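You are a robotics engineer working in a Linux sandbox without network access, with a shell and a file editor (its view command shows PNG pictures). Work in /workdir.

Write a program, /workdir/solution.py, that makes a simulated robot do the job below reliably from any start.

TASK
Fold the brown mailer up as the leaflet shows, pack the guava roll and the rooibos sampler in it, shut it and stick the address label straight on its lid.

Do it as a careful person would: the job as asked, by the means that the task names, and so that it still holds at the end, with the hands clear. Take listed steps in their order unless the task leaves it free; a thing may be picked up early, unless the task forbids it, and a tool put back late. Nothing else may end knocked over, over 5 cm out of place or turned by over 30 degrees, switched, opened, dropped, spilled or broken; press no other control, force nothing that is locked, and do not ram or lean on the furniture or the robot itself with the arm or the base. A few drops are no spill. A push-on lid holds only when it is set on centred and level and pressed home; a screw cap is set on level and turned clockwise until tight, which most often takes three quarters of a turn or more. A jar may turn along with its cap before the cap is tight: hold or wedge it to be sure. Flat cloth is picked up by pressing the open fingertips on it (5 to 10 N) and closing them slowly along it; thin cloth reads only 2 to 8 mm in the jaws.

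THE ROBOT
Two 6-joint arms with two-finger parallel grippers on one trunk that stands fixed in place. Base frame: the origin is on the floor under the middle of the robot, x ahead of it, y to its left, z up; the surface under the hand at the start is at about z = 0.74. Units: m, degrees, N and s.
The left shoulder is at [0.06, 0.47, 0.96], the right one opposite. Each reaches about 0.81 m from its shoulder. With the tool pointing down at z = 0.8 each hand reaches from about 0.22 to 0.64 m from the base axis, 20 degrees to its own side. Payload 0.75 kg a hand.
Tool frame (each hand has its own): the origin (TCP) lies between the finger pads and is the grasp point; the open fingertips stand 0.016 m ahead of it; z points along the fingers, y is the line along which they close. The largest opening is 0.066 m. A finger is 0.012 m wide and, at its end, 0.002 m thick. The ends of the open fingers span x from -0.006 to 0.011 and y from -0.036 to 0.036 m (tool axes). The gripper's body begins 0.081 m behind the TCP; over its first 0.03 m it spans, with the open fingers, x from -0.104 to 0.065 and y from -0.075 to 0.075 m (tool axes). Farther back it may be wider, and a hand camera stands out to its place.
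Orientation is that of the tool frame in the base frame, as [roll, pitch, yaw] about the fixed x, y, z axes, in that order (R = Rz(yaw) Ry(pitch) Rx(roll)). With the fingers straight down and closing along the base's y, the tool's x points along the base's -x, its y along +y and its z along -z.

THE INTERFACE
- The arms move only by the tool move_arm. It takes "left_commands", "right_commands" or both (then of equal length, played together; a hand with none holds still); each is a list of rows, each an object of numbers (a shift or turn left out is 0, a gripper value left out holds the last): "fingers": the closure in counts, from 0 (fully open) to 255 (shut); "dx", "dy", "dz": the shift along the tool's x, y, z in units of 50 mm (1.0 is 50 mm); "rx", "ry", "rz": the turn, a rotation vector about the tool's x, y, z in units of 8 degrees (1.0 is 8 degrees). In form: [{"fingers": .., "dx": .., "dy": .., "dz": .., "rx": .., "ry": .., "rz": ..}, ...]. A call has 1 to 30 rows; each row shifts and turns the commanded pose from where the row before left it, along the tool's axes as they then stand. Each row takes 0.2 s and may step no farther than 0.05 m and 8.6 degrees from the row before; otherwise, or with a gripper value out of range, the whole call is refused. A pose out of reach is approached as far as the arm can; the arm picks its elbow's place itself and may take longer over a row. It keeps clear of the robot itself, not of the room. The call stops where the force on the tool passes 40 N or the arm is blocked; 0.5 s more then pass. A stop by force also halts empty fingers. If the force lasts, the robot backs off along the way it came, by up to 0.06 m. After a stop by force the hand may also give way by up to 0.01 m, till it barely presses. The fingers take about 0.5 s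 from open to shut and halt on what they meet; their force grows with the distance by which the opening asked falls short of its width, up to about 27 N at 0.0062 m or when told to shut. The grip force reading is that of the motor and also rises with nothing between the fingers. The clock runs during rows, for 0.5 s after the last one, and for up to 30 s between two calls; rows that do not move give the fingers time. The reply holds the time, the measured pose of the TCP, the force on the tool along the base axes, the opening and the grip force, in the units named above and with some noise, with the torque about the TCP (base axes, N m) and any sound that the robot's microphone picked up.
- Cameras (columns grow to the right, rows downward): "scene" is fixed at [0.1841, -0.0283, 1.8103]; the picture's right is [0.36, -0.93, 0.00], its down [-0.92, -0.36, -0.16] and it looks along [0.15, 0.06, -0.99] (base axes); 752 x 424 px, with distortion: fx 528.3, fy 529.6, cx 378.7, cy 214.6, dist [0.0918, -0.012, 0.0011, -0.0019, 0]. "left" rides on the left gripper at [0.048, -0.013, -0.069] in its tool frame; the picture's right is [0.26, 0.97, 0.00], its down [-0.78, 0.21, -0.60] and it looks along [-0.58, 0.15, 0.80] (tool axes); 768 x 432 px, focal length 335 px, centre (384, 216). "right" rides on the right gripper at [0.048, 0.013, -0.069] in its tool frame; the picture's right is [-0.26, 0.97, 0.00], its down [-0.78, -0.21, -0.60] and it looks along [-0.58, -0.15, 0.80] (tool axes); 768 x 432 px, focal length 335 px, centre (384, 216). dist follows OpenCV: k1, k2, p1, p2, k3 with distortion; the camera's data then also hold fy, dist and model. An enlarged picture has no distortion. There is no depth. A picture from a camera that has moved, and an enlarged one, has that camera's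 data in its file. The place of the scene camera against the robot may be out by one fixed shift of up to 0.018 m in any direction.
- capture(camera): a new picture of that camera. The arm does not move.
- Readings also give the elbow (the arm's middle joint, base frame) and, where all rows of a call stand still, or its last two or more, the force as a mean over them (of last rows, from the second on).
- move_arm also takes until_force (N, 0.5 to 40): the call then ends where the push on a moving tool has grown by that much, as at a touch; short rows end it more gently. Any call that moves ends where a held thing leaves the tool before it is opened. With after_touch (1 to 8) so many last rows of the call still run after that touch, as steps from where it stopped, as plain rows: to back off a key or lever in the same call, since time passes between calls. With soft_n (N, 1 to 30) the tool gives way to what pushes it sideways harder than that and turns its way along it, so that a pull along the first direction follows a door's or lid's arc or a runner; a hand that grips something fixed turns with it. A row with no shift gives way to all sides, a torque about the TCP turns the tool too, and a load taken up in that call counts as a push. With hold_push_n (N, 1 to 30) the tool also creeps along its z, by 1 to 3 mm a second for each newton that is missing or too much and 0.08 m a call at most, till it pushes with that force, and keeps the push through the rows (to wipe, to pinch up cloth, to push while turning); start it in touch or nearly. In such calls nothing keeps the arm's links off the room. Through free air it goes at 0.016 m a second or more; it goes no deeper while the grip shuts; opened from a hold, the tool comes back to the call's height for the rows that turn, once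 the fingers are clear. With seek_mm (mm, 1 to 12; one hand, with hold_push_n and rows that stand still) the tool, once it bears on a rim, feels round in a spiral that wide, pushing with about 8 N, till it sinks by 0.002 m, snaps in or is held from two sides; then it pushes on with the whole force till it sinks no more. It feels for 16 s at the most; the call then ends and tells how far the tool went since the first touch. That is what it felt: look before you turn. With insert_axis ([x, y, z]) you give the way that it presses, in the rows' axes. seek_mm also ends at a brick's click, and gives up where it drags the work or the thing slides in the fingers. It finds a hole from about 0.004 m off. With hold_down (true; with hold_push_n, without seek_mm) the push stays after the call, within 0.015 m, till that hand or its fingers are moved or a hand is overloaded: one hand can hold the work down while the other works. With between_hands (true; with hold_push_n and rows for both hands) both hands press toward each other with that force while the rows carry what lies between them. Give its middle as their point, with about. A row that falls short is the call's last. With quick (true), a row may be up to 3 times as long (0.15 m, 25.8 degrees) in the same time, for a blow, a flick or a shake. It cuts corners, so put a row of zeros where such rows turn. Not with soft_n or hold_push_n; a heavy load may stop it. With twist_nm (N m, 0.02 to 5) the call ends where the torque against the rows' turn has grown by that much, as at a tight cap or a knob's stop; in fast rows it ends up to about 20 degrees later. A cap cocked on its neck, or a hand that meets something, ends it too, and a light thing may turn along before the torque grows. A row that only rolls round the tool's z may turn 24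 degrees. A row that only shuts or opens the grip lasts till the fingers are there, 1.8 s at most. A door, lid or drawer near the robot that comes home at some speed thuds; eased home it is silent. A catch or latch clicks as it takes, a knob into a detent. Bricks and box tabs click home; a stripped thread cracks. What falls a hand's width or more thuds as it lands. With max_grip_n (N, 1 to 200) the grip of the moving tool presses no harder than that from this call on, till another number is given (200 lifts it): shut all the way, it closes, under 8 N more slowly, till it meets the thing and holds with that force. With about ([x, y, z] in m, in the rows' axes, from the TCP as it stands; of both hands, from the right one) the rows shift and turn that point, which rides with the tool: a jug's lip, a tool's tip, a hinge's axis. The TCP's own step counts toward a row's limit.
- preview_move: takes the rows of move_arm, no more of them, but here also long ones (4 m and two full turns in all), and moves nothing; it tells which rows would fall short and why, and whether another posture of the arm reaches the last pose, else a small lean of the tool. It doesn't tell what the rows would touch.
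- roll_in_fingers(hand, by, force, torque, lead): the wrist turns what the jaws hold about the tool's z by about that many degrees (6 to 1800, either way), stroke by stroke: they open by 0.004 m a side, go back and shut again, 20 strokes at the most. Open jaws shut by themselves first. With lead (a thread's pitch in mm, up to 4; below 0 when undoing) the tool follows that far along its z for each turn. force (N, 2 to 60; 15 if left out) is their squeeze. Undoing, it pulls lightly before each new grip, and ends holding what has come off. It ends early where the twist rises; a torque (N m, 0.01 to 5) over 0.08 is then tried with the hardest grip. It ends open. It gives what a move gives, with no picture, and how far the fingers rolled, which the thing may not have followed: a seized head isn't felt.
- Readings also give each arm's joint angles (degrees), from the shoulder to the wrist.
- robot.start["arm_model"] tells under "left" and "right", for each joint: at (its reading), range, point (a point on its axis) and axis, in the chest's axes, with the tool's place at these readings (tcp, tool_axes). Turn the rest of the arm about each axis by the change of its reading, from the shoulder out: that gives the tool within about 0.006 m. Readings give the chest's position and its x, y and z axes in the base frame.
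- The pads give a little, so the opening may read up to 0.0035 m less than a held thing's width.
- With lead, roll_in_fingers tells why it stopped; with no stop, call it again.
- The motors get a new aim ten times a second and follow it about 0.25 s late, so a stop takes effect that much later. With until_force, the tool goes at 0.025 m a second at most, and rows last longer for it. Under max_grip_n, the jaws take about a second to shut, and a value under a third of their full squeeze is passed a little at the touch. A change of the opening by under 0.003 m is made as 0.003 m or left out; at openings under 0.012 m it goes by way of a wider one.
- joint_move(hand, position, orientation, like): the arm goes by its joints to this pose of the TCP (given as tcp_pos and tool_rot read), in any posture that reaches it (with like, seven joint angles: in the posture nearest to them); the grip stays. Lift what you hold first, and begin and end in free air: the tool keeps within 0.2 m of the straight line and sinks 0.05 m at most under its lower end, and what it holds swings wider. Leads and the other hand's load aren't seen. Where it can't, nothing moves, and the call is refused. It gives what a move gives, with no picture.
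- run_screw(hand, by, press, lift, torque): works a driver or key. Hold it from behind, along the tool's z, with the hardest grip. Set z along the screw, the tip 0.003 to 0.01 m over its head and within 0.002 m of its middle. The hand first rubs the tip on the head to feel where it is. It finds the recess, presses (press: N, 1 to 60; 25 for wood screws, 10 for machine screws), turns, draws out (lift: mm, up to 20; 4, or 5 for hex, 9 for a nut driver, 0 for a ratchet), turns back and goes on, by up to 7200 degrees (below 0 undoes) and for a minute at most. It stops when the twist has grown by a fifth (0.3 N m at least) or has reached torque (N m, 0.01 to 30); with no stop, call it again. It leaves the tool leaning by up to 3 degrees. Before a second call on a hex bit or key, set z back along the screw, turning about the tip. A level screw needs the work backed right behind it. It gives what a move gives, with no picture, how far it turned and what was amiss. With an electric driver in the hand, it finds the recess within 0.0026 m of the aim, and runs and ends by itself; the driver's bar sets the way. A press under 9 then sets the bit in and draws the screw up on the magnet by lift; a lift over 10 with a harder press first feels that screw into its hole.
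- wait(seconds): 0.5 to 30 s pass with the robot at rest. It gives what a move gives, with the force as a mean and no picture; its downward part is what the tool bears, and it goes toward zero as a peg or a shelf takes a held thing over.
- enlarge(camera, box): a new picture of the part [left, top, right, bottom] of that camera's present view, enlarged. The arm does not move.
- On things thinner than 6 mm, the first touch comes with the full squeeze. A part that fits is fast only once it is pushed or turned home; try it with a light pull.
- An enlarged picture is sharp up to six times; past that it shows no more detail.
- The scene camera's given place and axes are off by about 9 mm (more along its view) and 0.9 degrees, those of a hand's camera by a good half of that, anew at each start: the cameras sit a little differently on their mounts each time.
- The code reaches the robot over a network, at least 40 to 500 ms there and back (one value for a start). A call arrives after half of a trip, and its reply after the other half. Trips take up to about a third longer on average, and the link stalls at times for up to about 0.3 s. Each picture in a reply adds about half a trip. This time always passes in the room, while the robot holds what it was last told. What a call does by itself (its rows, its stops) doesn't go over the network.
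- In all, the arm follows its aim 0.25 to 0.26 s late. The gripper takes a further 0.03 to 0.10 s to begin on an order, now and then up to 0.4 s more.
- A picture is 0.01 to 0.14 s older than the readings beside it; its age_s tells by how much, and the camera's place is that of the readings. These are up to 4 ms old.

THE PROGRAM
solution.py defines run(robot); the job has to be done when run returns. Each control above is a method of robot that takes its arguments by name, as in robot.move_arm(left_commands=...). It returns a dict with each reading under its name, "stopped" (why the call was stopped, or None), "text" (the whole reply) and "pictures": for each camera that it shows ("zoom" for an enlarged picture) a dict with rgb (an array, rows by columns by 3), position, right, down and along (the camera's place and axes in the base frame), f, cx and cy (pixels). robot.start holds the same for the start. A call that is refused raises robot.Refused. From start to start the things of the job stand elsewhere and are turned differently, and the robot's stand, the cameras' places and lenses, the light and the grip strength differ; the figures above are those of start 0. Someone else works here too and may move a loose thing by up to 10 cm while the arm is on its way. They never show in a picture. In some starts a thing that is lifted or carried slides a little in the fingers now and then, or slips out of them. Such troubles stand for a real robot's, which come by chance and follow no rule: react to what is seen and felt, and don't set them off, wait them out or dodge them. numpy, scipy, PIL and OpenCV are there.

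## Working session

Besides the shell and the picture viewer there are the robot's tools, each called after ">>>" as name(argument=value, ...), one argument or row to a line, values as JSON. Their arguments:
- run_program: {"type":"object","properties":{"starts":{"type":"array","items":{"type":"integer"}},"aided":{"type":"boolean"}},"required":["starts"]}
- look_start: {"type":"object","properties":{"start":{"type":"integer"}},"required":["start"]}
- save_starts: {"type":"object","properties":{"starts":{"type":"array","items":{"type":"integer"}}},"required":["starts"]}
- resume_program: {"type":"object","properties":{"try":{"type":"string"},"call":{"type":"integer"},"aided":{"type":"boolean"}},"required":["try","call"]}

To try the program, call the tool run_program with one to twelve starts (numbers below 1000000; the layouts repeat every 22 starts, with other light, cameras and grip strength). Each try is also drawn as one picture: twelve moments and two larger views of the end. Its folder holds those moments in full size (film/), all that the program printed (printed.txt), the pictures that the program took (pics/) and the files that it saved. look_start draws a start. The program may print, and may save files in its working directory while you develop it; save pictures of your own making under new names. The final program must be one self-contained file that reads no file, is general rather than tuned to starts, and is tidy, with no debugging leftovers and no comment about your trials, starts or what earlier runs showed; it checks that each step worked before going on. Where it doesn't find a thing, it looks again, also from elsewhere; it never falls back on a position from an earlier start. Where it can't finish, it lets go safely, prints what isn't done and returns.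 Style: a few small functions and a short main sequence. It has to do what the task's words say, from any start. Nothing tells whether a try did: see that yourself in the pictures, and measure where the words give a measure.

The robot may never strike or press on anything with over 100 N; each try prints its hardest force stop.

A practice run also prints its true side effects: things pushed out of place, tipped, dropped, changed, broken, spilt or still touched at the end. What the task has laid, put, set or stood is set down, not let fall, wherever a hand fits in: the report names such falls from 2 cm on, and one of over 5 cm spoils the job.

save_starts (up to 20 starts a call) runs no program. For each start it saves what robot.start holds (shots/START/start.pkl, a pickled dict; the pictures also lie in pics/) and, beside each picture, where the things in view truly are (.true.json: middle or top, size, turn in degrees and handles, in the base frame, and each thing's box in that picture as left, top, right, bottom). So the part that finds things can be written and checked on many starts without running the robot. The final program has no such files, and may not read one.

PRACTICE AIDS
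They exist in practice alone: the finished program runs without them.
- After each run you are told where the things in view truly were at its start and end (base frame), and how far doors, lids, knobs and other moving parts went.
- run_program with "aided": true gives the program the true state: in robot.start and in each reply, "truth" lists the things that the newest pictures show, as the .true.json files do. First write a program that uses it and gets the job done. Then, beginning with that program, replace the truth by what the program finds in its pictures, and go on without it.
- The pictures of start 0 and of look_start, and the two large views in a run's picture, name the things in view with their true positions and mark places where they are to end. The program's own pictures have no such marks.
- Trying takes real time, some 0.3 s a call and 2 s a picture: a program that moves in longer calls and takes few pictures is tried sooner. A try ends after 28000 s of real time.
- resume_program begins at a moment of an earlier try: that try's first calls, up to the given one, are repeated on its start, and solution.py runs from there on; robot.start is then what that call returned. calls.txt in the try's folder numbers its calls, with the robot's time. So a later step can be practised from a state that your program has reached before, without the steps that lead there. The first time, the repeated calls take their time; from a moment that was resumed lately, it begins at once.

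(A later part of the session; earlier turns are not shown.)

View /workdir/v/a.png

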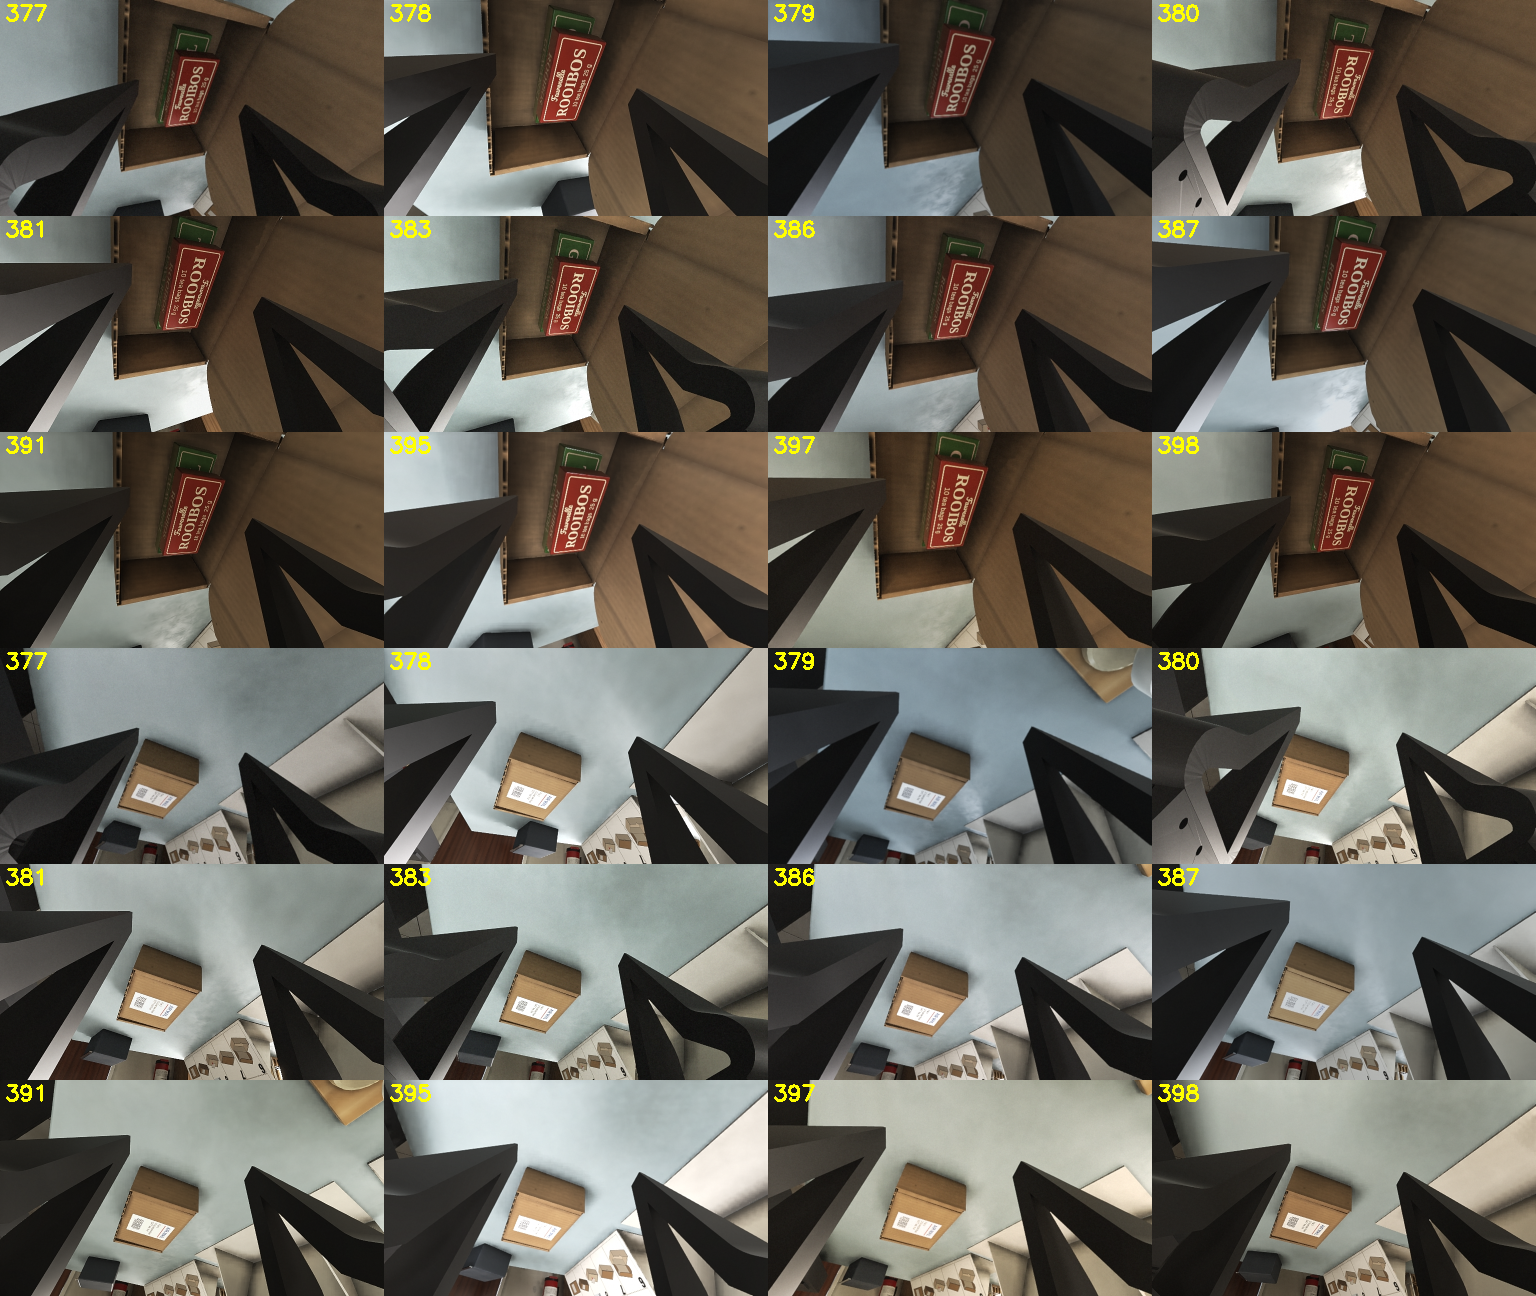

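>>> run_program(
  starts=[375,419,396,382,384,385,388,389,390,392,393,394],
)

```text
start 375: the program ran to its end; ended at 1098 s after 611 calls; force stops 0; side effects: none; picture: runs/119_start375/film.png
truly, at the start (base frame, m): brown mailer middle [0.311, -0.003, 0.741], turned -95.0 degrees; guava roll middle [0.492, 0.204, 0.748], turned -67.0 degrees; brown mailer inside top [0.315, -0.003, 0.743], turned -95.0 degrees; rooibos sampler middle [0.326, 0.305, 0.749], turned -117.0 degrees; address label middle [0.241, -0.46, 0.815], turned -96.0 degrees; brown mailer left inner wall middle [0.326, 0.184, 0.741], turned to 0.0 degrees (shut 90.0, open 0.0); brown mailer left wall top middle [0.323, 0.152, 0.741], turned to 0.0 degrees (shut 90.0, open 0.0); brown mailer left back ear middle [0.404, 0.105, 0.741], turned to 0.0 degrees (shut 90.0, open 0.0); brown mailer left outer wall middle [0.321, 0.119, 0.741], turned to -0.0 degrees (shut 90.0, open 0.0); brown mailer left lid wing middle [0.49, 0.086, 0.741], turned to 0.0 degrees (shut 90.0, open 0.0); brown mailer right outer wall middle [0.301, -0.126, 0.741], turned to -0.0 degrees (shut 90.0, open 0.0); brown mailer right wall top middle [0.298, -0.159, 0.741], turned to 0.0 degrees (shut 90.0, open 0.0); brown mailer right back ear middle [0.386, -0.124, 0.741], turned to 0.0 degrees (shut 90.0, open 0.0); brown mailer right inner wall middle [0.296, -0.191, 0.741], turned to 0.0 degrees (shut 90.0, open 0.0); brown mailer left front ear middle [0.235, 0.118, 0.741], turned to -0.0 degrees (shut 90.0, open 0.0); brown mailer right front ear middle [0.217, -0.111, 0.741], turned to -0.0 degrees (shut 90.0, open 0.0)
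truly, at the end (base frame, m): brown mailer middle [0.413, 0.017, 0.741], turned -92.0 degrees; address label middle [0.413, 0.016, 0.8], turned -92.0 degrees; brown mailer right wall top middle [0.41, -0.073, 0.801], turned to 90.1 degrees (shut 90.0, open 0.0); brown mailer left wall top middle [0.415, 0.108, 0.801], turned to 78.6 degrees (shut 90.0, open 0.0); brown mailer right outer wall middle [0.41, -0.076, 0.771], turned to 89.5 degrees (shut 90.0, open 0.0); brown mailer left outer wall middle [0.416, 0.111, 0.771], turned to 89.6 degrees (shut 90.0, open 0.0); white plug middle [0.388, 0.418, 0.746], turned 168.0 degrees; brown mailer right front ear middle [0.378, -0.072, 0.77], turned to 89.5 degrees (shut 90.0, open 0.0); brown mailer right inner wall middle [0.41, -0.069, 0.771], turned to 89.2 degrees (shut 90.0, open 0.0); brown mailer left inner wall middle [0.415, 0.104, 0.773], turned to 100.6 degrees (shut 90.0, open 0.0); brown mailer right lid wing middle [0.411, -0.06, 0.777], turned to 103.2 degrees (shut 90.0, open 0.0); brown mailer left lid wing middle [0.416, 0.094, 0.777], turned to 103.2 degrees (shut 90.0, open 0.0); blue plug middle [0.325, 0.46, 0.746], turned 168.0 degrees; label feeder middle [0.319, -0.469, 0.777], turned -110.0 degrees; brown mailer lid middle [0.413, 0.017, 0.798], turned to 91.4 degrees (shut 90.0, open 0.0); brown mailer front wall middle [0.356, 0.019, 0.771], turned to 89.5 degrees (shut 90.0, open 0.0)
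truly, parts that move: brown mailer left inner wall turns from 90 (shut) to 0 (open) degrees: 0 at the start, -1.6 to 110.8 on the way, 100.6 at the end; brown mailer left wall top turns from 90 (shut) to 0 (open) degrees: 0 at the start, 0 to 81.2 on the way, 78.6 at the end; brown mailer left back ear turns from 90 (shut) to 0 (open) degrees: 0 at the start, -8.2 to 152.2 on the way, 89.5 at the end; brown mailer left outer wall turns from 90 (shut) to 0 (open) degrees: -0 at the start, -0 to 90.5 on the way, 89.6 at the end; brown mailer left lid wing turns from 90 (shut) to 0 (open) degrees: 0 at the start, -3.9 to 172 on the way, 103.2 at the end; brown mailer right outer wall turns from 90 (shut) to 0 (open) degrees: -0 at the start, -1.3 to 90.4 on the way, 89.5 at the end; brown mailer right wall top turns from 90 (shut) to 0 (open) degrees: 0 at the start, -0.2 to 99.4 on the way, 90.1 at the end; brown mailer right back ear turns from 90 (shut) to 0 (open) degrees: 0 at the start, -8.2 to 154.8 on the way, 89.5 at the end
The mailer is folded, packed, shut and labelled.

start 419: the program ran to its end; ended at 1067 s after 610 calls; force stops 0; side effects: none; picture: runs/119_start419/film.png
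truly, at the start (base frame, m): brown mailer middle [0.311, -0.003, 0.741], turned -95.0 degrees; guava roll middle [0.492, 0.204, 0.748], turned -67.0 degrees; brown mailer inside top [0.315, -0.004, 0.743], turned -95.0 degrees; rooibos sampler middle [0.326, 0.305, 0.749], turned -117.0 degrees; address label middle [0.241, -0.46, 0.815], turned -96.0 degrees; brown mailer left back ear middle [0.404, 0.104, 0.741], turned to 0.0 degrees (shut 90.0, open 0.0); brown mailer left wall top middle [0.323, 0.152, 0.741], turned to 0.0 degrees (shut 90.0, open 0.0); brown mailer left inner wall middle [0.326, 0.184, 0.741], turned to 0.0 degrees (shut 90.0, open 0.0); brown mailer left outer wall middle [0.321, 0.119, 0.741], turned to -0.0 degrees (shut 90.0, open 0.0); brown mailer left lid wing middle [0.49, 0.086, 0.741], turned to 0.0 degrees (shut 90.0, open 0.0); brown mailer left front ear middle [0.236, 0.118, 0.741], turned to -0.0 degrees (shut 90.0, open 0.0); brown mailer back wall middle [0.397, -0.01, 0.741], turned to -0.0 degrees (shut 90.0, open 0.0); brown mailer lid middle [0.481, -0.017, 0.741], turned to -0.0 degrees (shut 90.0, open 0.0); brown mailer front wall middle [0.225, 0.004, 0.741], turned to 0.0 degrees (shut 90.0, open 0.0); brown mailer right wall top middle [0.298, -0.159, 0.741], turned to 0.0 degrees (shut 90.0, open 0.0); brown mailer right outer wall middle [0.301, -0.126, 0.741], turned to -0.0 degrees (shut 90.0, open 0.0)
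truly, at the end (base frame, m): brown mailer middle [0.408, 0.013, 0.741], turned -92.0 degrees; address label middle [0.41, 0.015, 0.801], turned -92.0 degrees; brown mailer right wall top middle [0.405, -0.077, 0.801], turned to 90.2 degrees (shut 90.0, open 0.0); brown mailer left wall top middle [0.412, 0.103, 0.801], turned to 87.5 degrees (shut 90.0, open 0.0); brown mailer right outer wall middle [0.405, -0.081, 0.771], turned to 89.5 degrees (shut 90.0, open 0.0); brown mailer left outer wall middle [0.412, 0.106, 0.771], turned to 89.5 degrees (shut 90.0, open 0.0); brown mailer left front ear middle [0.38, 0.104, 0.77], turned to 89.5 degrees (shut 90.0, open 0.0); brown mailer right front ear middle [0.373, -0.076, 0.77], turned to 89.5 degrees (shut 90.0, open 0.0); brown mailer right inner wall middle [0.405, -0.074, 0.771], turned to 89.1 degrees (shut 90.0, open 0.0); brown mailer left inner wall middle [0.411, 0.099, 0.772], turned to 91.8 degrees (shut 90.0, open 0.0); brown mailer right lid wing middle [0.406, -0.064, 0.778], turned to 103.2 degrees (shut 90.0, open 0.0); brown mailer left lid wing middle [0.411, 0.09, 0.778], turned to 103.2 degrees (shut 90.0, open 0.0); white plug middle [0.388, 0.418, 0.746], turned 168.0 degrees; blue plug middle [0.326, 0.46, 0.746], turned 168.0 degrees; label feeder middle [0.321, -0.466, 0.777], turned -112.0 degrees; brown mailer lid middle [0.409, 0.013, 0.799], turned to 90.8 degrees (shut 90.0, open 0.0)
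truly, parts that move: brown mailer left back ear turns from 90 (shut) to 0 (open) degrees: 0 at the start, -10.2 to 156.6 on the way, 89.5 at the end; brown mailer left wall top turns from 90 (shut) to 0 (open) degrees: 0 at the start, 0 to 95.2 on the way, 87.5 at the end; brown mailer left inner wall turns from 90 (shut) to 0 (open) degrees: 0 at the start, -0.6 to 109.3 on the way, 91.8 at the end; brown mailer left outer wall turns from 90 (shut) to 0 (open) degrees: -0 at the start, -0 to 90.6 on the way, 89.5 at the end; brown mailer left lid wing turns from 90 (shut) to 0 (open) degrees: 0 at the start, -5.4 to 172 on the way, 103.2 at the end; brown mailer left front ear turns from 90 (shut) to 0 (open) degrees: -0 at the start, -14.6 to 153.8 on the way, 89.5 at the end; brown mailer back wall turns from 90 (shut) to 0 (open) degrees: -0 at the start, -0 to 92.4 on the way, 91 at the end; brown mailer lid turns from 90 (shut) to 0 (open) degrees: -0 at the start, -1 to 91.5 on the way, 90.8 at the end
The mailer is folded, packed, shut and labelled.

start 396: the program ran to its end; ended at 1138 s after 548 calls; force stops 0; side effects: none; picture: runs/119_start396/film.png
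truly, at the start (base frame, m): brown mailer middle [0.295, 0.048, 0.741], turned -63.0 degrees; guava roll middle [0.387, 0.362, 0.748], turned -71.0 degrees; brown mailer inside top [0.299, 0.05, 0.743], turned -63.0 degrees; rooibos sampler middle [0.238, 0.34, 0.749], turned -42.0 degrees; address label middle [0.528, -0.259, 0.815], turned -108.0 degrees; brown mailer left lid wing middle [0.401, 0.218, 0.741], turned to 0.0 degrees (shut 90.0, open 0.0); brown mailer right outer wall middle [0.351, -0.061, 0.741], turned to -0.0 degrees (shut 90.0, open 0.0); brown mailer right wall top middle [0.366, -0.091, 0.741], turned to 0.0 degrees (shut 90.0, open 0.0); brown mailer left back ear middle [0.319, 0.189, 0.741], turned to 0.0 degrees (shut 90.0, open 0.0); brown mailer right back ear middle [0.423, -0.016, 0.741], turned to 0.0 degrees (shut 90.0, open 0.0); brown mailer right inner wall middle [0.38, -0.12, 0.741], turned to 0.0 degrees (shut 90.0, open 0.0); brown mailer right front ear middle [0.272, -0.092, 0.741], turned to -0.0 degrees (shut 90.0, open 0.0); brown mailer back wall middle [0.372, 0.087, 0.741], turned to -0.0 degrees (shut 90.0, open 0.0); brown mailer front wall middle [0.219, 0.01, 0.741], turned to 0.0 degrees (shut 90.0, open 0.0); brown mailer left inner wall middle [0.21, 0.216, 0.741], turned to 0.0 degrees (shut 90.0, open 0.0); brown mailer left wall top middle [0.225, 0.187, 0.741], turned to 0.0 degrees (shut 90.0, open 0.0)
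truly, at the end (base frame, m): brown mailer middle [0.416, 0.044, 0.741], turned -91.0 degrees; address label middle [0.415, 0.046, 0.8], turned -91.0 degrees; brown mailer left wall top middle [0.418, 0.134, 0.801], turned to 86.2 degrees (shut 90.0, open 0.0); brown mailer right wall top middle [0.414, -0.046, 0.8], turned to 90.9 degrees (shut 90.0, open 0.0); brown mailer left outer wall middle [0.418, 0.138, 0.771], turned to 89.5 degrees (shut 90.0, open 0.0); brown mailer left front ear middle [0.386, 0.135, 0.77], turned to 89.5 degrees (shut 90.0, open 0.0); brown mailer left inner wall middle [0.418, 0.13, 0.772], turned to 93.1 degrees (shut 90.0, open 0.0); brown mailer right outer wall middle [0.413, -0.049, 0.771], turned to 89.5 degrees (shut 90.0, open 0.0); brown mailer left lid wing middle [0.418, 0.121, 0.777], turned to 103.2 degrees (shut 90.0, open 0.0); brown mailer right front ear middle [0.382, -0.045, 0.77], turned to 89.5 degrees (shut 90.0, open 0.0); brown mailer right inner wall middle [0.414, -0.042, 0.771], turned to 88.4 degrees (shut 90.0, open 0.0); brown mailer right lid wing middle [0.415, -0.033, 0.777], turned to 103.2 degrees (shut 90.0, open 0.0); label feeder middle [0.568, -0.272, 0.777], turned -108.0 degrees; brown mailer lid middle [0.416, 0.044, 0.798], turned to 91.5 degrees (shut 90.0, open 0.0); brown mailer front wall middle [0.359, 0.046, 0.771], turned to 89.5 degrees (shut 90.0, open 0.0); brown mailer tuck flap middle [0.362, 0.045, 0.77], turned to 88.1 degrees (shut 90.0, open 0.0)
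truly, parts that move: brown mailer left lid wing turns from 90 (shut) to 0 (open) degrees: 0 at the start, -5.2 to 172 on the way, 103.2 at the end; brown mailer right outer wall turns from 90 (shut) to 0 (open) degrees: -0 at the start, -0 to 90.5 on the way, 89.5 at the end; brown mailer right wall top turns from 90 (shut) to 0 (open) degrees: 0 at the start, -0.2 to 99 on the way, 90.9 at the end; brown mailer left back ear turns from 90 (shut) to 0 (open) degrees: 0 at the start, -10.7 to 156.9 on the way, 89.5 at the end; brown mailer right back ear turns from 90 (shut) to 0 (open) degrees: 0 at the start, -10.7 to 158 on the way, 89.5 at the end; brown mailer right inner wall turns from 90 (shut) to 0 (open) degrees: 0 at the start, 0 to 99.6 on the way, 88.4 at the end; brown mailer right front ear turns from 90 (shut) to 0 (open) degrees: -0 at the start, -7.1 to 162.9 on the way, 89.5 at the end; brown mailer back wall turns from 90 (shut) to 0 (open) degrees: -0 at the start, -0 to 91.3 on the way, 90.9 at the end
The mailer is folded, packed, shut and labelled.

start 382: the program ran to its end; ended at 1107 s after 572 calls; force stops 0; side effects: none; picture: runs/119_start382/film.png
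truly, at the start (base frame, m): brown mailer middle [0.337, -0.062, 0.741], turned -100.0 degrees; guava roll middle [0.425, 0.258, 0.748], turned -74.0 degrees; brown mailer inside top [0.341, -0.063, 0.743], turned -100.0 degrees; rooibos sampler middle [0.285, 0.239, 0.749], turned 54.0 degrees; address label middle [0.316, -0.405, 0.815], turned -103.0 degrees; brown mailer right wall top middle [0.31, -0.216, 0.741], turned to 0.0 degrees (shut 90.0, open 0.0); brown mailer right back ear middle [0.401, -0.19, 0.741], turned to 0.0 degrees (shut 90.0, open 0.0); brown mailer right outer wall middle [0.316, -0.183, 0.741], turned to -0.0 degrees (shut 90.0, open 0.0); brown mailer right inner wall middle [0.305, -0.248, 0.741], turned to 0.0 degrees (shut 90.0, open 0.0); brown mailer left wall top middle [0.363, 0.091, 0.741], turned to 0.0 degrees (shut 90.0, open 0.0); brown mailer left inner wall middle [0.369, 0.123, 0.741], turned to 0.0 degrees (shut 90.0, open 0.0); brown mailer left outer wall middle [0.358, 0.059, 0.741], turned to -0.0 degrees (shut 90.0, open 0.0); brown mailer left front ear middle [0.273, 0.065, 0.741], turned to -0.0 degrees (shut 90.0, open 0.0); brown mailer right lid wing middle [0.488, -0.193, 0.741], turned to 0.0 degrees (shut 90.0, open 0.0); label feeder middle [0.356, -0.415, 0.777], turned -103.0 degrees; brown mailer right front ear middle [0.234, -0.161, 0.741], turned to -0.0 degrees (shut 90.0, open 0.0)
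truly, at the end (base frame, m): brown mailer middle [0.419, -0.01, 0.741], turned -92.0 degrees; address label middle [0.417, -0.007, 0.801], turned -92.0 degrees; brown mailer right wall top middle [0.416, -0.101, 0.801], turned to 89.6 degrees (shut 90.0, open 0.0); brown mailer left wall top middle [0.423, 0.08, 0.801], turned to 80.7 degrees (shut 90.0, open 0.0); brown mailer right outer wall middle [0.416, -0.104, 0.771], turned to 89.5 degrees (shut 90.0, open 0.0); label feeder middle [0.356, -0.415, 0.777], turned -103.0 degrees; brown mailer right front ear middle [0.384, -0.099, 0.77], turned to 89.5 degrees (shut 90.0, open 0.0); brown mailer right inner wall middle [0.416, -0.097, 0.772], turned to 89.7 degrees (shut 90.0, open 0.0); brown mailer right lid wing middle [0.416, -0.087, 0.778], turned to 103.2 degrees (shut 90.0, open 0.0); brown mailer left outer wall middle [0.423, 0.083, 0.771], turned to 89.6 degrees (shut 90.0, open 0.0); brown mailer left front ear middle [0.391, 0.081, 0.77], turned to 89.5 degrees (shut 90.0, open 0.0); brown mailer left inner wall middle [0.423, 0.076, 0.773], turned to 98.5 degrees (shut 90.0, open 0.0); brown mailer left lid wing middle [0.422, 0.067, 0.778], turned to 103.2 degrees (shut 90.0, open 0.0); brown mailer lid middle [0.42, -0.01, 0.799], turned to 90.1 degrees (shut 90.0, open 0.0); white plug middle [0.341, 0.474, 0.746], turned 176.0 degrees; brown mailer tuck flap middle [0.365, -0.008, 0.772], turned to 89.5 degrees (shut 90.0, open 0.0)
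truly, parts that move: brown mailer right wall top turns from 90 (shut) to 0 (open) degrees: 0 at the start, -0.2 to 99.2 on the way, 89.6 at the end; brown mailer right back ear turns from 90 (shut) to 0 (open) degrees: 0 at the start, -7 to 156.9 on the way, 89.5 at the end; brown mailer right outer wall turns from 90 (shut) to 0 (open) degrees: -0 at the start, -0 to 90.5 on the way, 89.5 at the end; brown mailer right inner wall turns from 90 (shut) to 0 (open) degrees: 0 at the start, 0 to 106.4 on the way, 89.7 at the end; brown mailer left wall top turns from 90 (shut) to 0 (open) degrees: 0 at the start, 0 to 84.3 on the way, 80.7 at the end; brown mailer left inner wall turns from 90 (shut) to 0 (open) degrees: 0 at the start, 0 to 110.5 on the way, 98.5 at the end; brown mailer left outer wall turns from 90 (shut) to 0 (open) degrees: -0 at the start, -0 to 90.9 on the way, 89.6 at the end; brown mailer left front ear turns from 90 (shut) to 0 (open) degrees: -0 at the start, -15 to 153.9 on the way, 89.5 at the end
Trying to pack the rooibos sampler: stopped in row 3 (left hand): the held thing left the tool; the commanded pose is now the measured one
The mailer is folded, packed, shut and labelled.

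start 384: the program ran to its end; ended at 1299 s after 579 calls; force stops 0; side effects: none; picture: runs/119_start384/film.png
truly, at the start (base frame, m): brown mailer middle [0.296, 0.021, 0.741], turned -63.0 degrees; guava roll middle [0.424, 0.383, 0.748], turned 47.0 degrees; brown mailer inside top [0.299, 0.023, 0.743], turned -63.0 degrees; rooibos sampler middle [0.241, 0.42, 0.749], turned 83.0 degrees; address label middle [0.394, -0.295, 0.815], turned -101.0 degrees; brown mailer right outer wall middle [0.351, -0.089, 0.741], turned to -0.0 degrees (shut 90.0, open 0.0); brown mailer right wall top middle [0.366, -0.118, 0.741], turned to 0.0 degrees (shut 90.0, open 0.0); brown mailer right back ear middle [0.423, -0.043, 0.741], turned to 0.0 degrees (shut 90.0, open 0.0); dryer leaflet middle [0.675, 0.295, 0.873], turned 100.0 degrees; brown mailer right inner wall middle [0.381, -0.147, 0.741], turned to 0.0 degrees (shut 90.0, open 0.0); brown mailer right front ear middle [0.272, -0.12, 0.741], turned to -0.0 degrees (shut 90.0, open 0.0); brown mailer back wall middle [0.373, 0.06, 0.741], turned to -0.0 degrees (shut 90.0, open 0.0); brown mailer front wall middle [0.219, -0.018, 0.741], turned to 0.0 degrees (shut 90.0, open 0.0); brown mailer right lid wing middle [0.496, 0.006, 0.741], turned to 0.0 degrees (shut 90.0, open 0.0); brown mailer left lid wing middle [0.402, 0.191, 0.741], turned to 0.0 degrees (shut 90.0, open 0.0); brown mailer lid middle [0.448, 0.098, 0.741], turned to -0.0 degrees (shut 90.0, open 0.0)
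truly, at the end (base frame, m): brown mailer middle [0.415, 0.05, 0.741], turned -91.0 degrees; address label middle [0.415, 0.049, 0.8], turned -91.0 degrees; label feeder middle [0.435, -0.303, 0.777], turned -101.0 degrees; brown mailer left wall top middle [0.417, 0.14, 0.801], turned to 86.3 degrees (shut 90.0, open 0.0); brown mailer right wall top middle [0.414, -0.041, 0.801], turned to 89.6 degrees (shut 90.0, open 0.0); brown mailer left outer wall middle [0.417, 0.143, 0.771], turned to 89.5 degrees (shut 90.0, open 0.0); brown mailer right outer wall middle [0.414, -0.044, 0.771], turned to 89.5 degrees (shut 90.0, open 0.0); brown mailer left inner wall middle [0.417, 0.136, 0.772], turned to 93.0 degrees (shut 90.0, open 0.0); brown mailer right front ear middle [0.382, -0.04, 0.77], turned to 89.5 degrees (shut 90.0, open 0.0); brown mailer right inner wall middle [0.414, -0.037, 0.772], turned to 89.7 degrees (shut 90.0, open 0.0); brown mailer left lid wing middle [0.417, 0.127, 0.777], turned to 103.2 degrees (shut 90.0, open 0.0); brown mailer right lid wing middle [0.415, -0.027, 0.777], turned to 103.2 degrees (shut 90.0, open 0.0); brown mailer lid middle [0.416, 0.05, 0.798], turned to 91.5 degrees (shut 90.0, open 0.0); brown mailer front wall middle [0.359, 0.05, 0.771], turned to 89.5 degrees (shut 90.0, open 0.0); brown mailer tuck flap middle [0.362, 0.05, 0.77], turned to 88.1 degrees (shut 90.0, open 0.0); brown mailer back wall middle [0.471, 0.049, 0.771], turned to 90.9 degrees (shut 90.0, open 0.0)
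truly, parts that move: brown mailer right outer wall turns from 90 (shut) to 0 (open) degrees: -0 at the start, -0 to 90.5 on the way, 89.5 at the end; brown mailer right wall top turns from 90 (shut) to 0 (open) degrees: 0 at the start, -0.3 to 99.2 on the way, 89.6 at the end; brown mailer right back ear turns from 90 (shut) to 0 (open) degrees: 0 at the start, -9.8 to 157 on the way, 89.5 at the end; brown mailer right inner wall turns from 90 (shut) to 0 (open) degrees: 0 at the start, 0 to 110.4 on the way, 89.7 at the end; brown mailer right front ear turns from 90 (shut) to 0 (open) degrees: -0 at the start, -6.7 to 157.6 on the way, 89.5 at the end; brown mailer back wall turns from 90 (shut) to 0 (open) degrees: -0 at the start, -0 to 92.4 on the way, 90.9 at the end; brown mailer front wall turns from 90 (shut) to 0 (open) degrees: 0 at the start, 0 to 139.6 on the way, 89.5 at the end; brown mailer right lid wing turns from 90 (shut) to 0 (open) degrees: 0 at the start, -1 to 172 on the way, 103.2 at the end
Trying to pack the guava roll: the guava roll has been moved
The mailer is folded, packed, shut and labelled.

start 385: the program ran to its end; ended at 1261 s after 608 calls; force stops 0; side effects: none; picture: runs/119_start385/film.png
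truly, at the start (base frame, m): brown mailer middle [0.374, -0.088, 0.741], turned -135.0 degrees; guava roll middle [0.558, 0.133, 0.748], turned -28.0 degrees; brown mailer inside top [0.377, -0.091, 0.743], turned -135.0 degrees; rooibos sampler middle [0.495, 0.256, 0.749], turned -71.0 degrees; address label middle [0.325, -0.38, 0.815], turned -110.0 degrees; brown mailer right lid wing middle [0.421, -0.283, 0.741], turned to 0.0 degrees (shut 90.0, open 0.0); brown mailer right back ear middle [0.352, -0.229, 0.741], turned to 0.0 degrees (shut 90.0, open 0.0); label feeder middle [0.365, -0.395, 0.777], turned -110.0 degrees; brown mailer lid middle [0.494, -0.209, 0.741], turned to -0.0 degrees (shut 90.0, open 0.0); brown mailer back wall middle [0.435, -0.149, 0.741], turned to -0.0 degrees (shut 90.0, open 0.0); brown mailer right outer wall middle [0.287, -0.175, 0.741], turned to -0.0 degrees (shut 90.0, open 0.0); brown mailer right wall top middle [0.263, -0.198, 0.741], turned to 0.0 degrees (shut 90.0, open 0.0); brown mailer tuck flap middle [0.551, -0.267, 0.741], turned to -0.0 degrees (shut 90.0, open 0.0); brown mailer right inner wall middle [0.24, -0.22, 0.741], turned to 0.0 degrees (shut 90.0, open 0.0); brown mailer left lid wing middle [0.568, -0.137, 0.741], turned to 0.0 degrees (shut 90.0, open 0.0); brown mailer left back ear middle [0.515, -0.067, 0.741], turned to 0.0 degrees (shut 90.0, open 0.0)
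truly, at the end (base frame, m): address label middle [0.413, 0.003, 0.801], turned -91.0 degrees; brown mailer right wall top middle [0.413, -0.09, 0.8], turned to 92.8 degrees (shut 90.0, open 0.0); label feeder middle [0.365, -0.395, 0.777], turned -110.0 degrees; brown mailer left wall top middle [0.416, 0.09, 0.801], turned to 87.9 degrees (shut 90.0, open 0.0); brown mailer right outer wall middle [0.413, -0.093, 0.771], turned to 89.5 degrees (shut 90.0, open 0.0); brown mailer left outer wall middle [0.416, 0.094, 0.771], turned to 89.5 degrees (shut 90.0, open 0.0); brown mailer right inner wall middle [0.413, -0.086, 0.771], turned to 86.5 degrees (shut 90.0, open 0.0); brown mailer left inner wall middle [0.416, 0.087, 0.772], turned to 91.4 degrees (shut 90.0, open 0.0); brown mailer right lid wing middle [0.414, -0.077, 0.778], turned to 103.2 degrees (shut 90.0, open 0.0); brown mailer left lid wing middle [0.416, 0.077, 0.778], turned to 103.2 degrees (shut 90.0, open 0.0); brown mailer lid middle [0.415, 0.0, 0.799], turned to 90.8 degrees (shut 90.0, open 0.0); white plug middle [0.433, 0.479, 0.746], turned 169.0 degrees; brown mailer tuck flap middle [0.361, 0.001, 0.771], turned to 88.8 degrees (shut 90.0, open 0.0); brown mailer front wall middle [0.358, 0.001, 0.771], turned to 89.4 degrees (shut 90.0, open 0.0); brown mailer back wall middle [0.471, -0.001, 0.771], turned to 91.0 degrees (shut 90.0, open 0.0); blue plug middle [0.37, 0.52, 0.746], turned 169.0 degrees
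truly, parts that move: brown mailer right lid wing turns from 90 (shut) to 0 (open) degrees: 0 at the start, -1.6 to 172 on the way, 103.2 at the end; brown mailer right back ear turns from 90 (shut) to 0 (open) degrees: 0 at the start, -7.3 to 154.6 on the way, 89.5 at the end; brown mailer lid turns from 90 (shut) to 0 (open) degrees: -0 at the start, -1.2 to 91.5 on the way, 90.8 at the end; brown mailer back wall turns from 90 (shut) to 0 (open) degrees: -0 at the start, -0 to 92.4 on the way, 91 at the end; brown mailer right outer wall turns from 90 (shut) to 0 (open) degrees: -0 at the start, -0 to 90.5 on the way, 89.5 at the end; brown mailer right wall top turns from 90 (shut) to 0 (open) degrees: 0 at the start, -0.3 to 99.3 on the way, 92.8 at the end; brown mailer tuck flap turns from 90 (shut) to 0 (open) degrees: -0 at the start, -0 to 142.9 on the way, 88.8 at the end; brown mailer right inner wall turns from 90 (shut) to 0 (open) degrees: 0 at the start, 0 to 99.5 on the way, 86.5 at the end
The mailer is folded, packed, shut and labelled.

start 388: the program ran to its end; ended at 1072 s after 621 calls; force stops 0; side effects: none; picture: runs/119_start388/film.png
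truly, at the start (base frame, m): brown mailer middle [0.355, -0.089, 0.741], turned -128.0 degrees; guava roll middle [0.528, 0.188, 0.748], turned 79.0 degrees; brown mailer inside top [0.358, -0.091, 0.743], turned -128.0 degrees; rooibos sampler middle [0.403, 0.193, 0.749], turned -127.0 degrees; address label middle [0.418, -0.437, 0.815], turned -86.0 degrees; brown mailer left front ear middle [0.359, 0.054, 0.741], turned to -0.0 degrees (shut 90.0, open 0.0); brown mailer right back ear middle [0.351, -0.232, 0.741], turned to 0.0 degrees (shut 90.0, open 0.0); brown mailer right outer wall middle [0.279, -0.186, 0.741], turned to -0.0 degrees (shut 90.0, open 0.0); brown mailer right wall top middle [0.259, -0.212, 0.741], turned to 0.0 degrees (shut 90.0, open 0.0); brown mailer left wall top middle [0.451, 0.034, 0.741], turned to 0.0 degrees (shut 90.0, open 0.0); brown mailer left outer wall middle [0.431, 0.008, 0.741], turned to -0.0 degrees (shut 90.0, open 0.0); brown mailer right lid wing middle [0.426, -0.276, 0.741], turned to 0.0 degrees (shut 90.0, open 0.0); brown mailer right inner wall middle [0.239, -0.237, 0.741], turned to 0.0 degrees (shut 90.0, open 0.0); brown mailer left inner wall middle [0.471, 0.059, 0.741], turned to 0.0 degrees (shut 90.0, open 0.0); brown mailer front wall middle [0.288, -0.036, 0.741], turned to 0.0 degrees (shut 90.0, open 0.0); brown mailer back wall middle [0.423, -0.142, 0.741], turned to -0.0 degrees (shut 90.0, open 0.0)
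truly, at the end (base frame, m): brown mailer middle [0.421, 0.021, 0.741], turned -90.0 degrees; address label middle [0.42, 0.017, 0.801], turned -90.0 degrees; brown mailer left wall top middle [0.421, 0.111, 0.801], turned to 83.7 degrees (shut 90.0, open 0.0); brown mailer right wall top middle [0.421, -0.069, 0.8], turned to 92.6 degrees (shut 90.0, open 0.0); brown mailer left outer wall middle [0.421, 0.115, 0.771], turned to 89.6 degrees (shut 90.0, open 0.0); brown mailer left front ear middle [0.389, 0.111, 0.77], turned to 89.5 degrees (shut 90.0, open 0.0); brown mailer left inner wall middle [0.421, 0.108, 0.772], turned to 95.6 degrees (shut 90.0, open 0.0); brown mailer right outer wall middle [0.421, -0.072, 0.771], turned to 89.5 degrees (shut 90.0, open 0.0); brown mailer left lid wing middle [0.421, 0.098, 0.778], turned to 103.2 degrees (shut 90.0, open 0.0); brown mailer right front ear middle [0.389, -0.069, 0.77], turned to 89.5 degrees (shut 90.0, open 0.0); brown mailer right inner wall middle [0.421, -0.065, 0.771], turned to 86.7 degrees (shut 90.0, open 0.0); brown mailer right lid wing middle [0.421, -0.056, 0.778], turned to 103.2 degrees (shut 90.0, open 0.0); white plug middle [0.354, 0.423, 0.746], turned 174.0 degrees; label feeder middle [0.46, -0.435, 0.777], turned -86.0 degrees; blue plug middle [0.288, 0.459, 0.746], turned 174.0 degrees; brown mailer lid middle [0.421, 0.021, 0.799], turned to 90.3 degrees (shut 90.0, open 0.0)
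truly, parts that move: brown mailer left front ear turns from 90 (shut) to 0 (open) degrees: -0 at the start, -13.9 to 152 on the way, 89.5 at the end; brown mailer right back ear turns from 90 (shut) to 0 (open) degrees: 0 at the start, -10 to 156.2 on the way, 89.5 at the end; brown mailer right outer wall turns from 90 (shut) to 0 (open) degrees: -0 at the start, -0.8 to 90.5 on the way, 89.5 at the end; brown mailer right wall top turns from 90 (shut) to 0 (open) degrees: 0 at the start, -0.2 to 99.2 on the way, 92.6 at the end; brown mailer left wall top turns from 90 (shut) to 0 (open) degrees: 0 at the start, 0 to 88.2 on the way, 83.7 at the end; brown mailer left outer wall turns from 90 (shut) to 0 (open) degrees: -0 at the start, -0 to 90.4 on the way, 89.6 at the end; brown mailer right lid wing turns from 90 (shut) to 0 (open) degrees: 0 at the start, -1.3 to 172 on the way, 103.2 at the end; brown mailer right inner wall turns from 90 (shut) to 0 (open) degrees: 0 at the start, -0.1 to 99.4 on the way, 86.7 at the end
The mailer is folded, packed, shut and labelled.

start 389: the program ran to its end; ended at 1091 s after 572 calls; force stops 0; side effects: none; picture: runs/119_start389/film.png
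truly, at the start (base frame, m): brown mailer middle [0.358, -0.125, 0.741], turned -126.0 degrees; guava roll middle [0.376, 0.262, 0.748], turned -46.0 degrees; brown mailer inside top [0.362, -0.127, 0.743], turned -126.0 degrees; rooibos sampler middle [0.533, 0.281, 0.749], turned -148.0 degrees; address label middle [0.334, -0.467, 0.815], turned -70.0 degrees; brown mailer back wall middle [0.428, -0.176, 0.741], turned to -0.0 degrees (shut 90.0, open 0.0); brown mailer right back ear middle [0.359, -0.267, 0.741], turned to 0.0 degrees (shut 90.0, open 0.0); brown mailer right outer wall middle [0.286, -0.224, 0.741], turned to -0.0 degrees (shut 90.0, open 0.0); brown mailer left front ear middle [0.358, 0.018, 0.741], turned to -0.0 degrees (shut 90.0, open 0.0); brown mailer right wall top middle [0.266, -0.25, 0.741], turned to 0.0 degrees (shut 90.0, open 0.0); brown mailer lid middle [0.496, -0.226, 0.741], turned to -0.0 degrees (shut 90.0, open 0.0); brown mailer right lid wing middle [0.435, -0.31, 0.741], turned to 0.0 degrees (shut 90.0, open 0.0); brown mailer front wall middle [0.289, -0.074, 0.741], turned to 0.0 degrees (shut 90.0, open 0.0); brown mailer right inner wall middle [0.247, -0.276, 0.741], turned to 0.0 degrees (shut 90.0, open 0.0); brown mailer right front ear middle [0.222, -0.167, 0.741], turned to -0.0 degrees (shut 90.0, open 0.0); brown mailer left wall top middle [0.451, 0.001, 0.741], turned to 0.0 degrees (shut 90.0, open 0.0)
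truly, at the end (base frame, m): brown mailer middle [0.417, 0.002, 0.741], turned -91.0 degrees; address label middle [0.415, 0.004, 0.801], turned -91.0 degrees; brown mailer left wall top middle [0.418, 0.093, 0.801], turned to 84.7 degrees (shut 90.0, open 0.0); brown mailer right wall top middle [0.415, -0.088, 0.8], turned to 91.1 degrees (shut 90.0, open 0.0); brown mailer left outer wall middle [0.418, 0.096, 0.771], turned to 89.6 degrees (shut 90.0, open 0.0); brown mailer left front ear middle [0.386, 0.093, 0.77], turned to 89.5 degrees (shut 90.0, open 0.0); brown mailer right outer wall middle [0.415, -0.091, 0.771], turned to 89.5 degrees (shut 90.0, open 0.0); brown mailer left inner wall middle [0.418, 0.089, 0.772], turned to 94.6 degrees (shut 90.0, open 0.0); brown mailer right front ear middle [0.383, -0.087, 0.77], turned to 89.5 degrees (shut 90.0, open 0.0); brown mailer left lid wing middle [0.418, 0.079, 0.778], turned to 103.2 degrees (shut 90.0, open 0.0); brown mailer right inner wall middle [0.415, -0.084, 0.771], turned to 88.2 degrees (shut 90.0, open 0.0); white plug middle [0.4, 0.403, 0.746], turned 169.0 degrees; brown mailer right lid wing middle [0.416, -0.075, 0.778], turned to 103.2 degrees (shut 90.0, open 0.0); label feeder middle [0.374, -0.452, 0.777], turned -70.0 degrees; blue plug middle [0.336, 0.444, 0.746], turned 169.0 degrees; brown mailer lid middle [0.417, 0.002, 0.799], turned to 90.7 degrees (shut 90.0, open 0.0)
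truly, parts that move: brown mailer back wall turns from 90 (shut) to 0 (open) degrees: -0 at the start, -0 to 92.2 on the way, 91 at the end; brown mailer right back ear turns from 90 (shut) to 0 (open) degrees: 0 at the start, -6.7 to 154.8 on the way, 89.5 at the end; brown mailer right outer wall turns from 90 (shut) to 0 (open) degrees: -0 at the start, -0 to 90.5 on the way, 89.5 at the end; brown mailer left front ear turns from 90 (shut) to 0 (open) degrees: -0 at the start, -12.3 to 153.3 on the way, 89.5 at the end; brown mailer right wall top turns from 90 (shut) to 0 (open) degrees: 0 at the start, -0.3 to 99.3 on the way, 91.1 at the end; brown mailer lid turns from 90 (shut) to 0 (open) degrees: -0 at the start, -1.6 to 91.5 on the way, 90.7 at the end; brown mailer right lid wing turns from 90 (shut) to 0 (open) degrees: 0 at the start, -1.7 to 172 on the way, 103.2 at the end; brown mailer front wall turns from 90 (shut) to 0 (open) degrees: 0 at the start, 0 to 142.3 on the way, 89.4 at the end
The mailer is folded, packed, shut and labelled.

start 390: the program ran to its end; ended at 1080 s after 544 calls; force stops 0; side effects: none; picture: runs/119_start390/film.png
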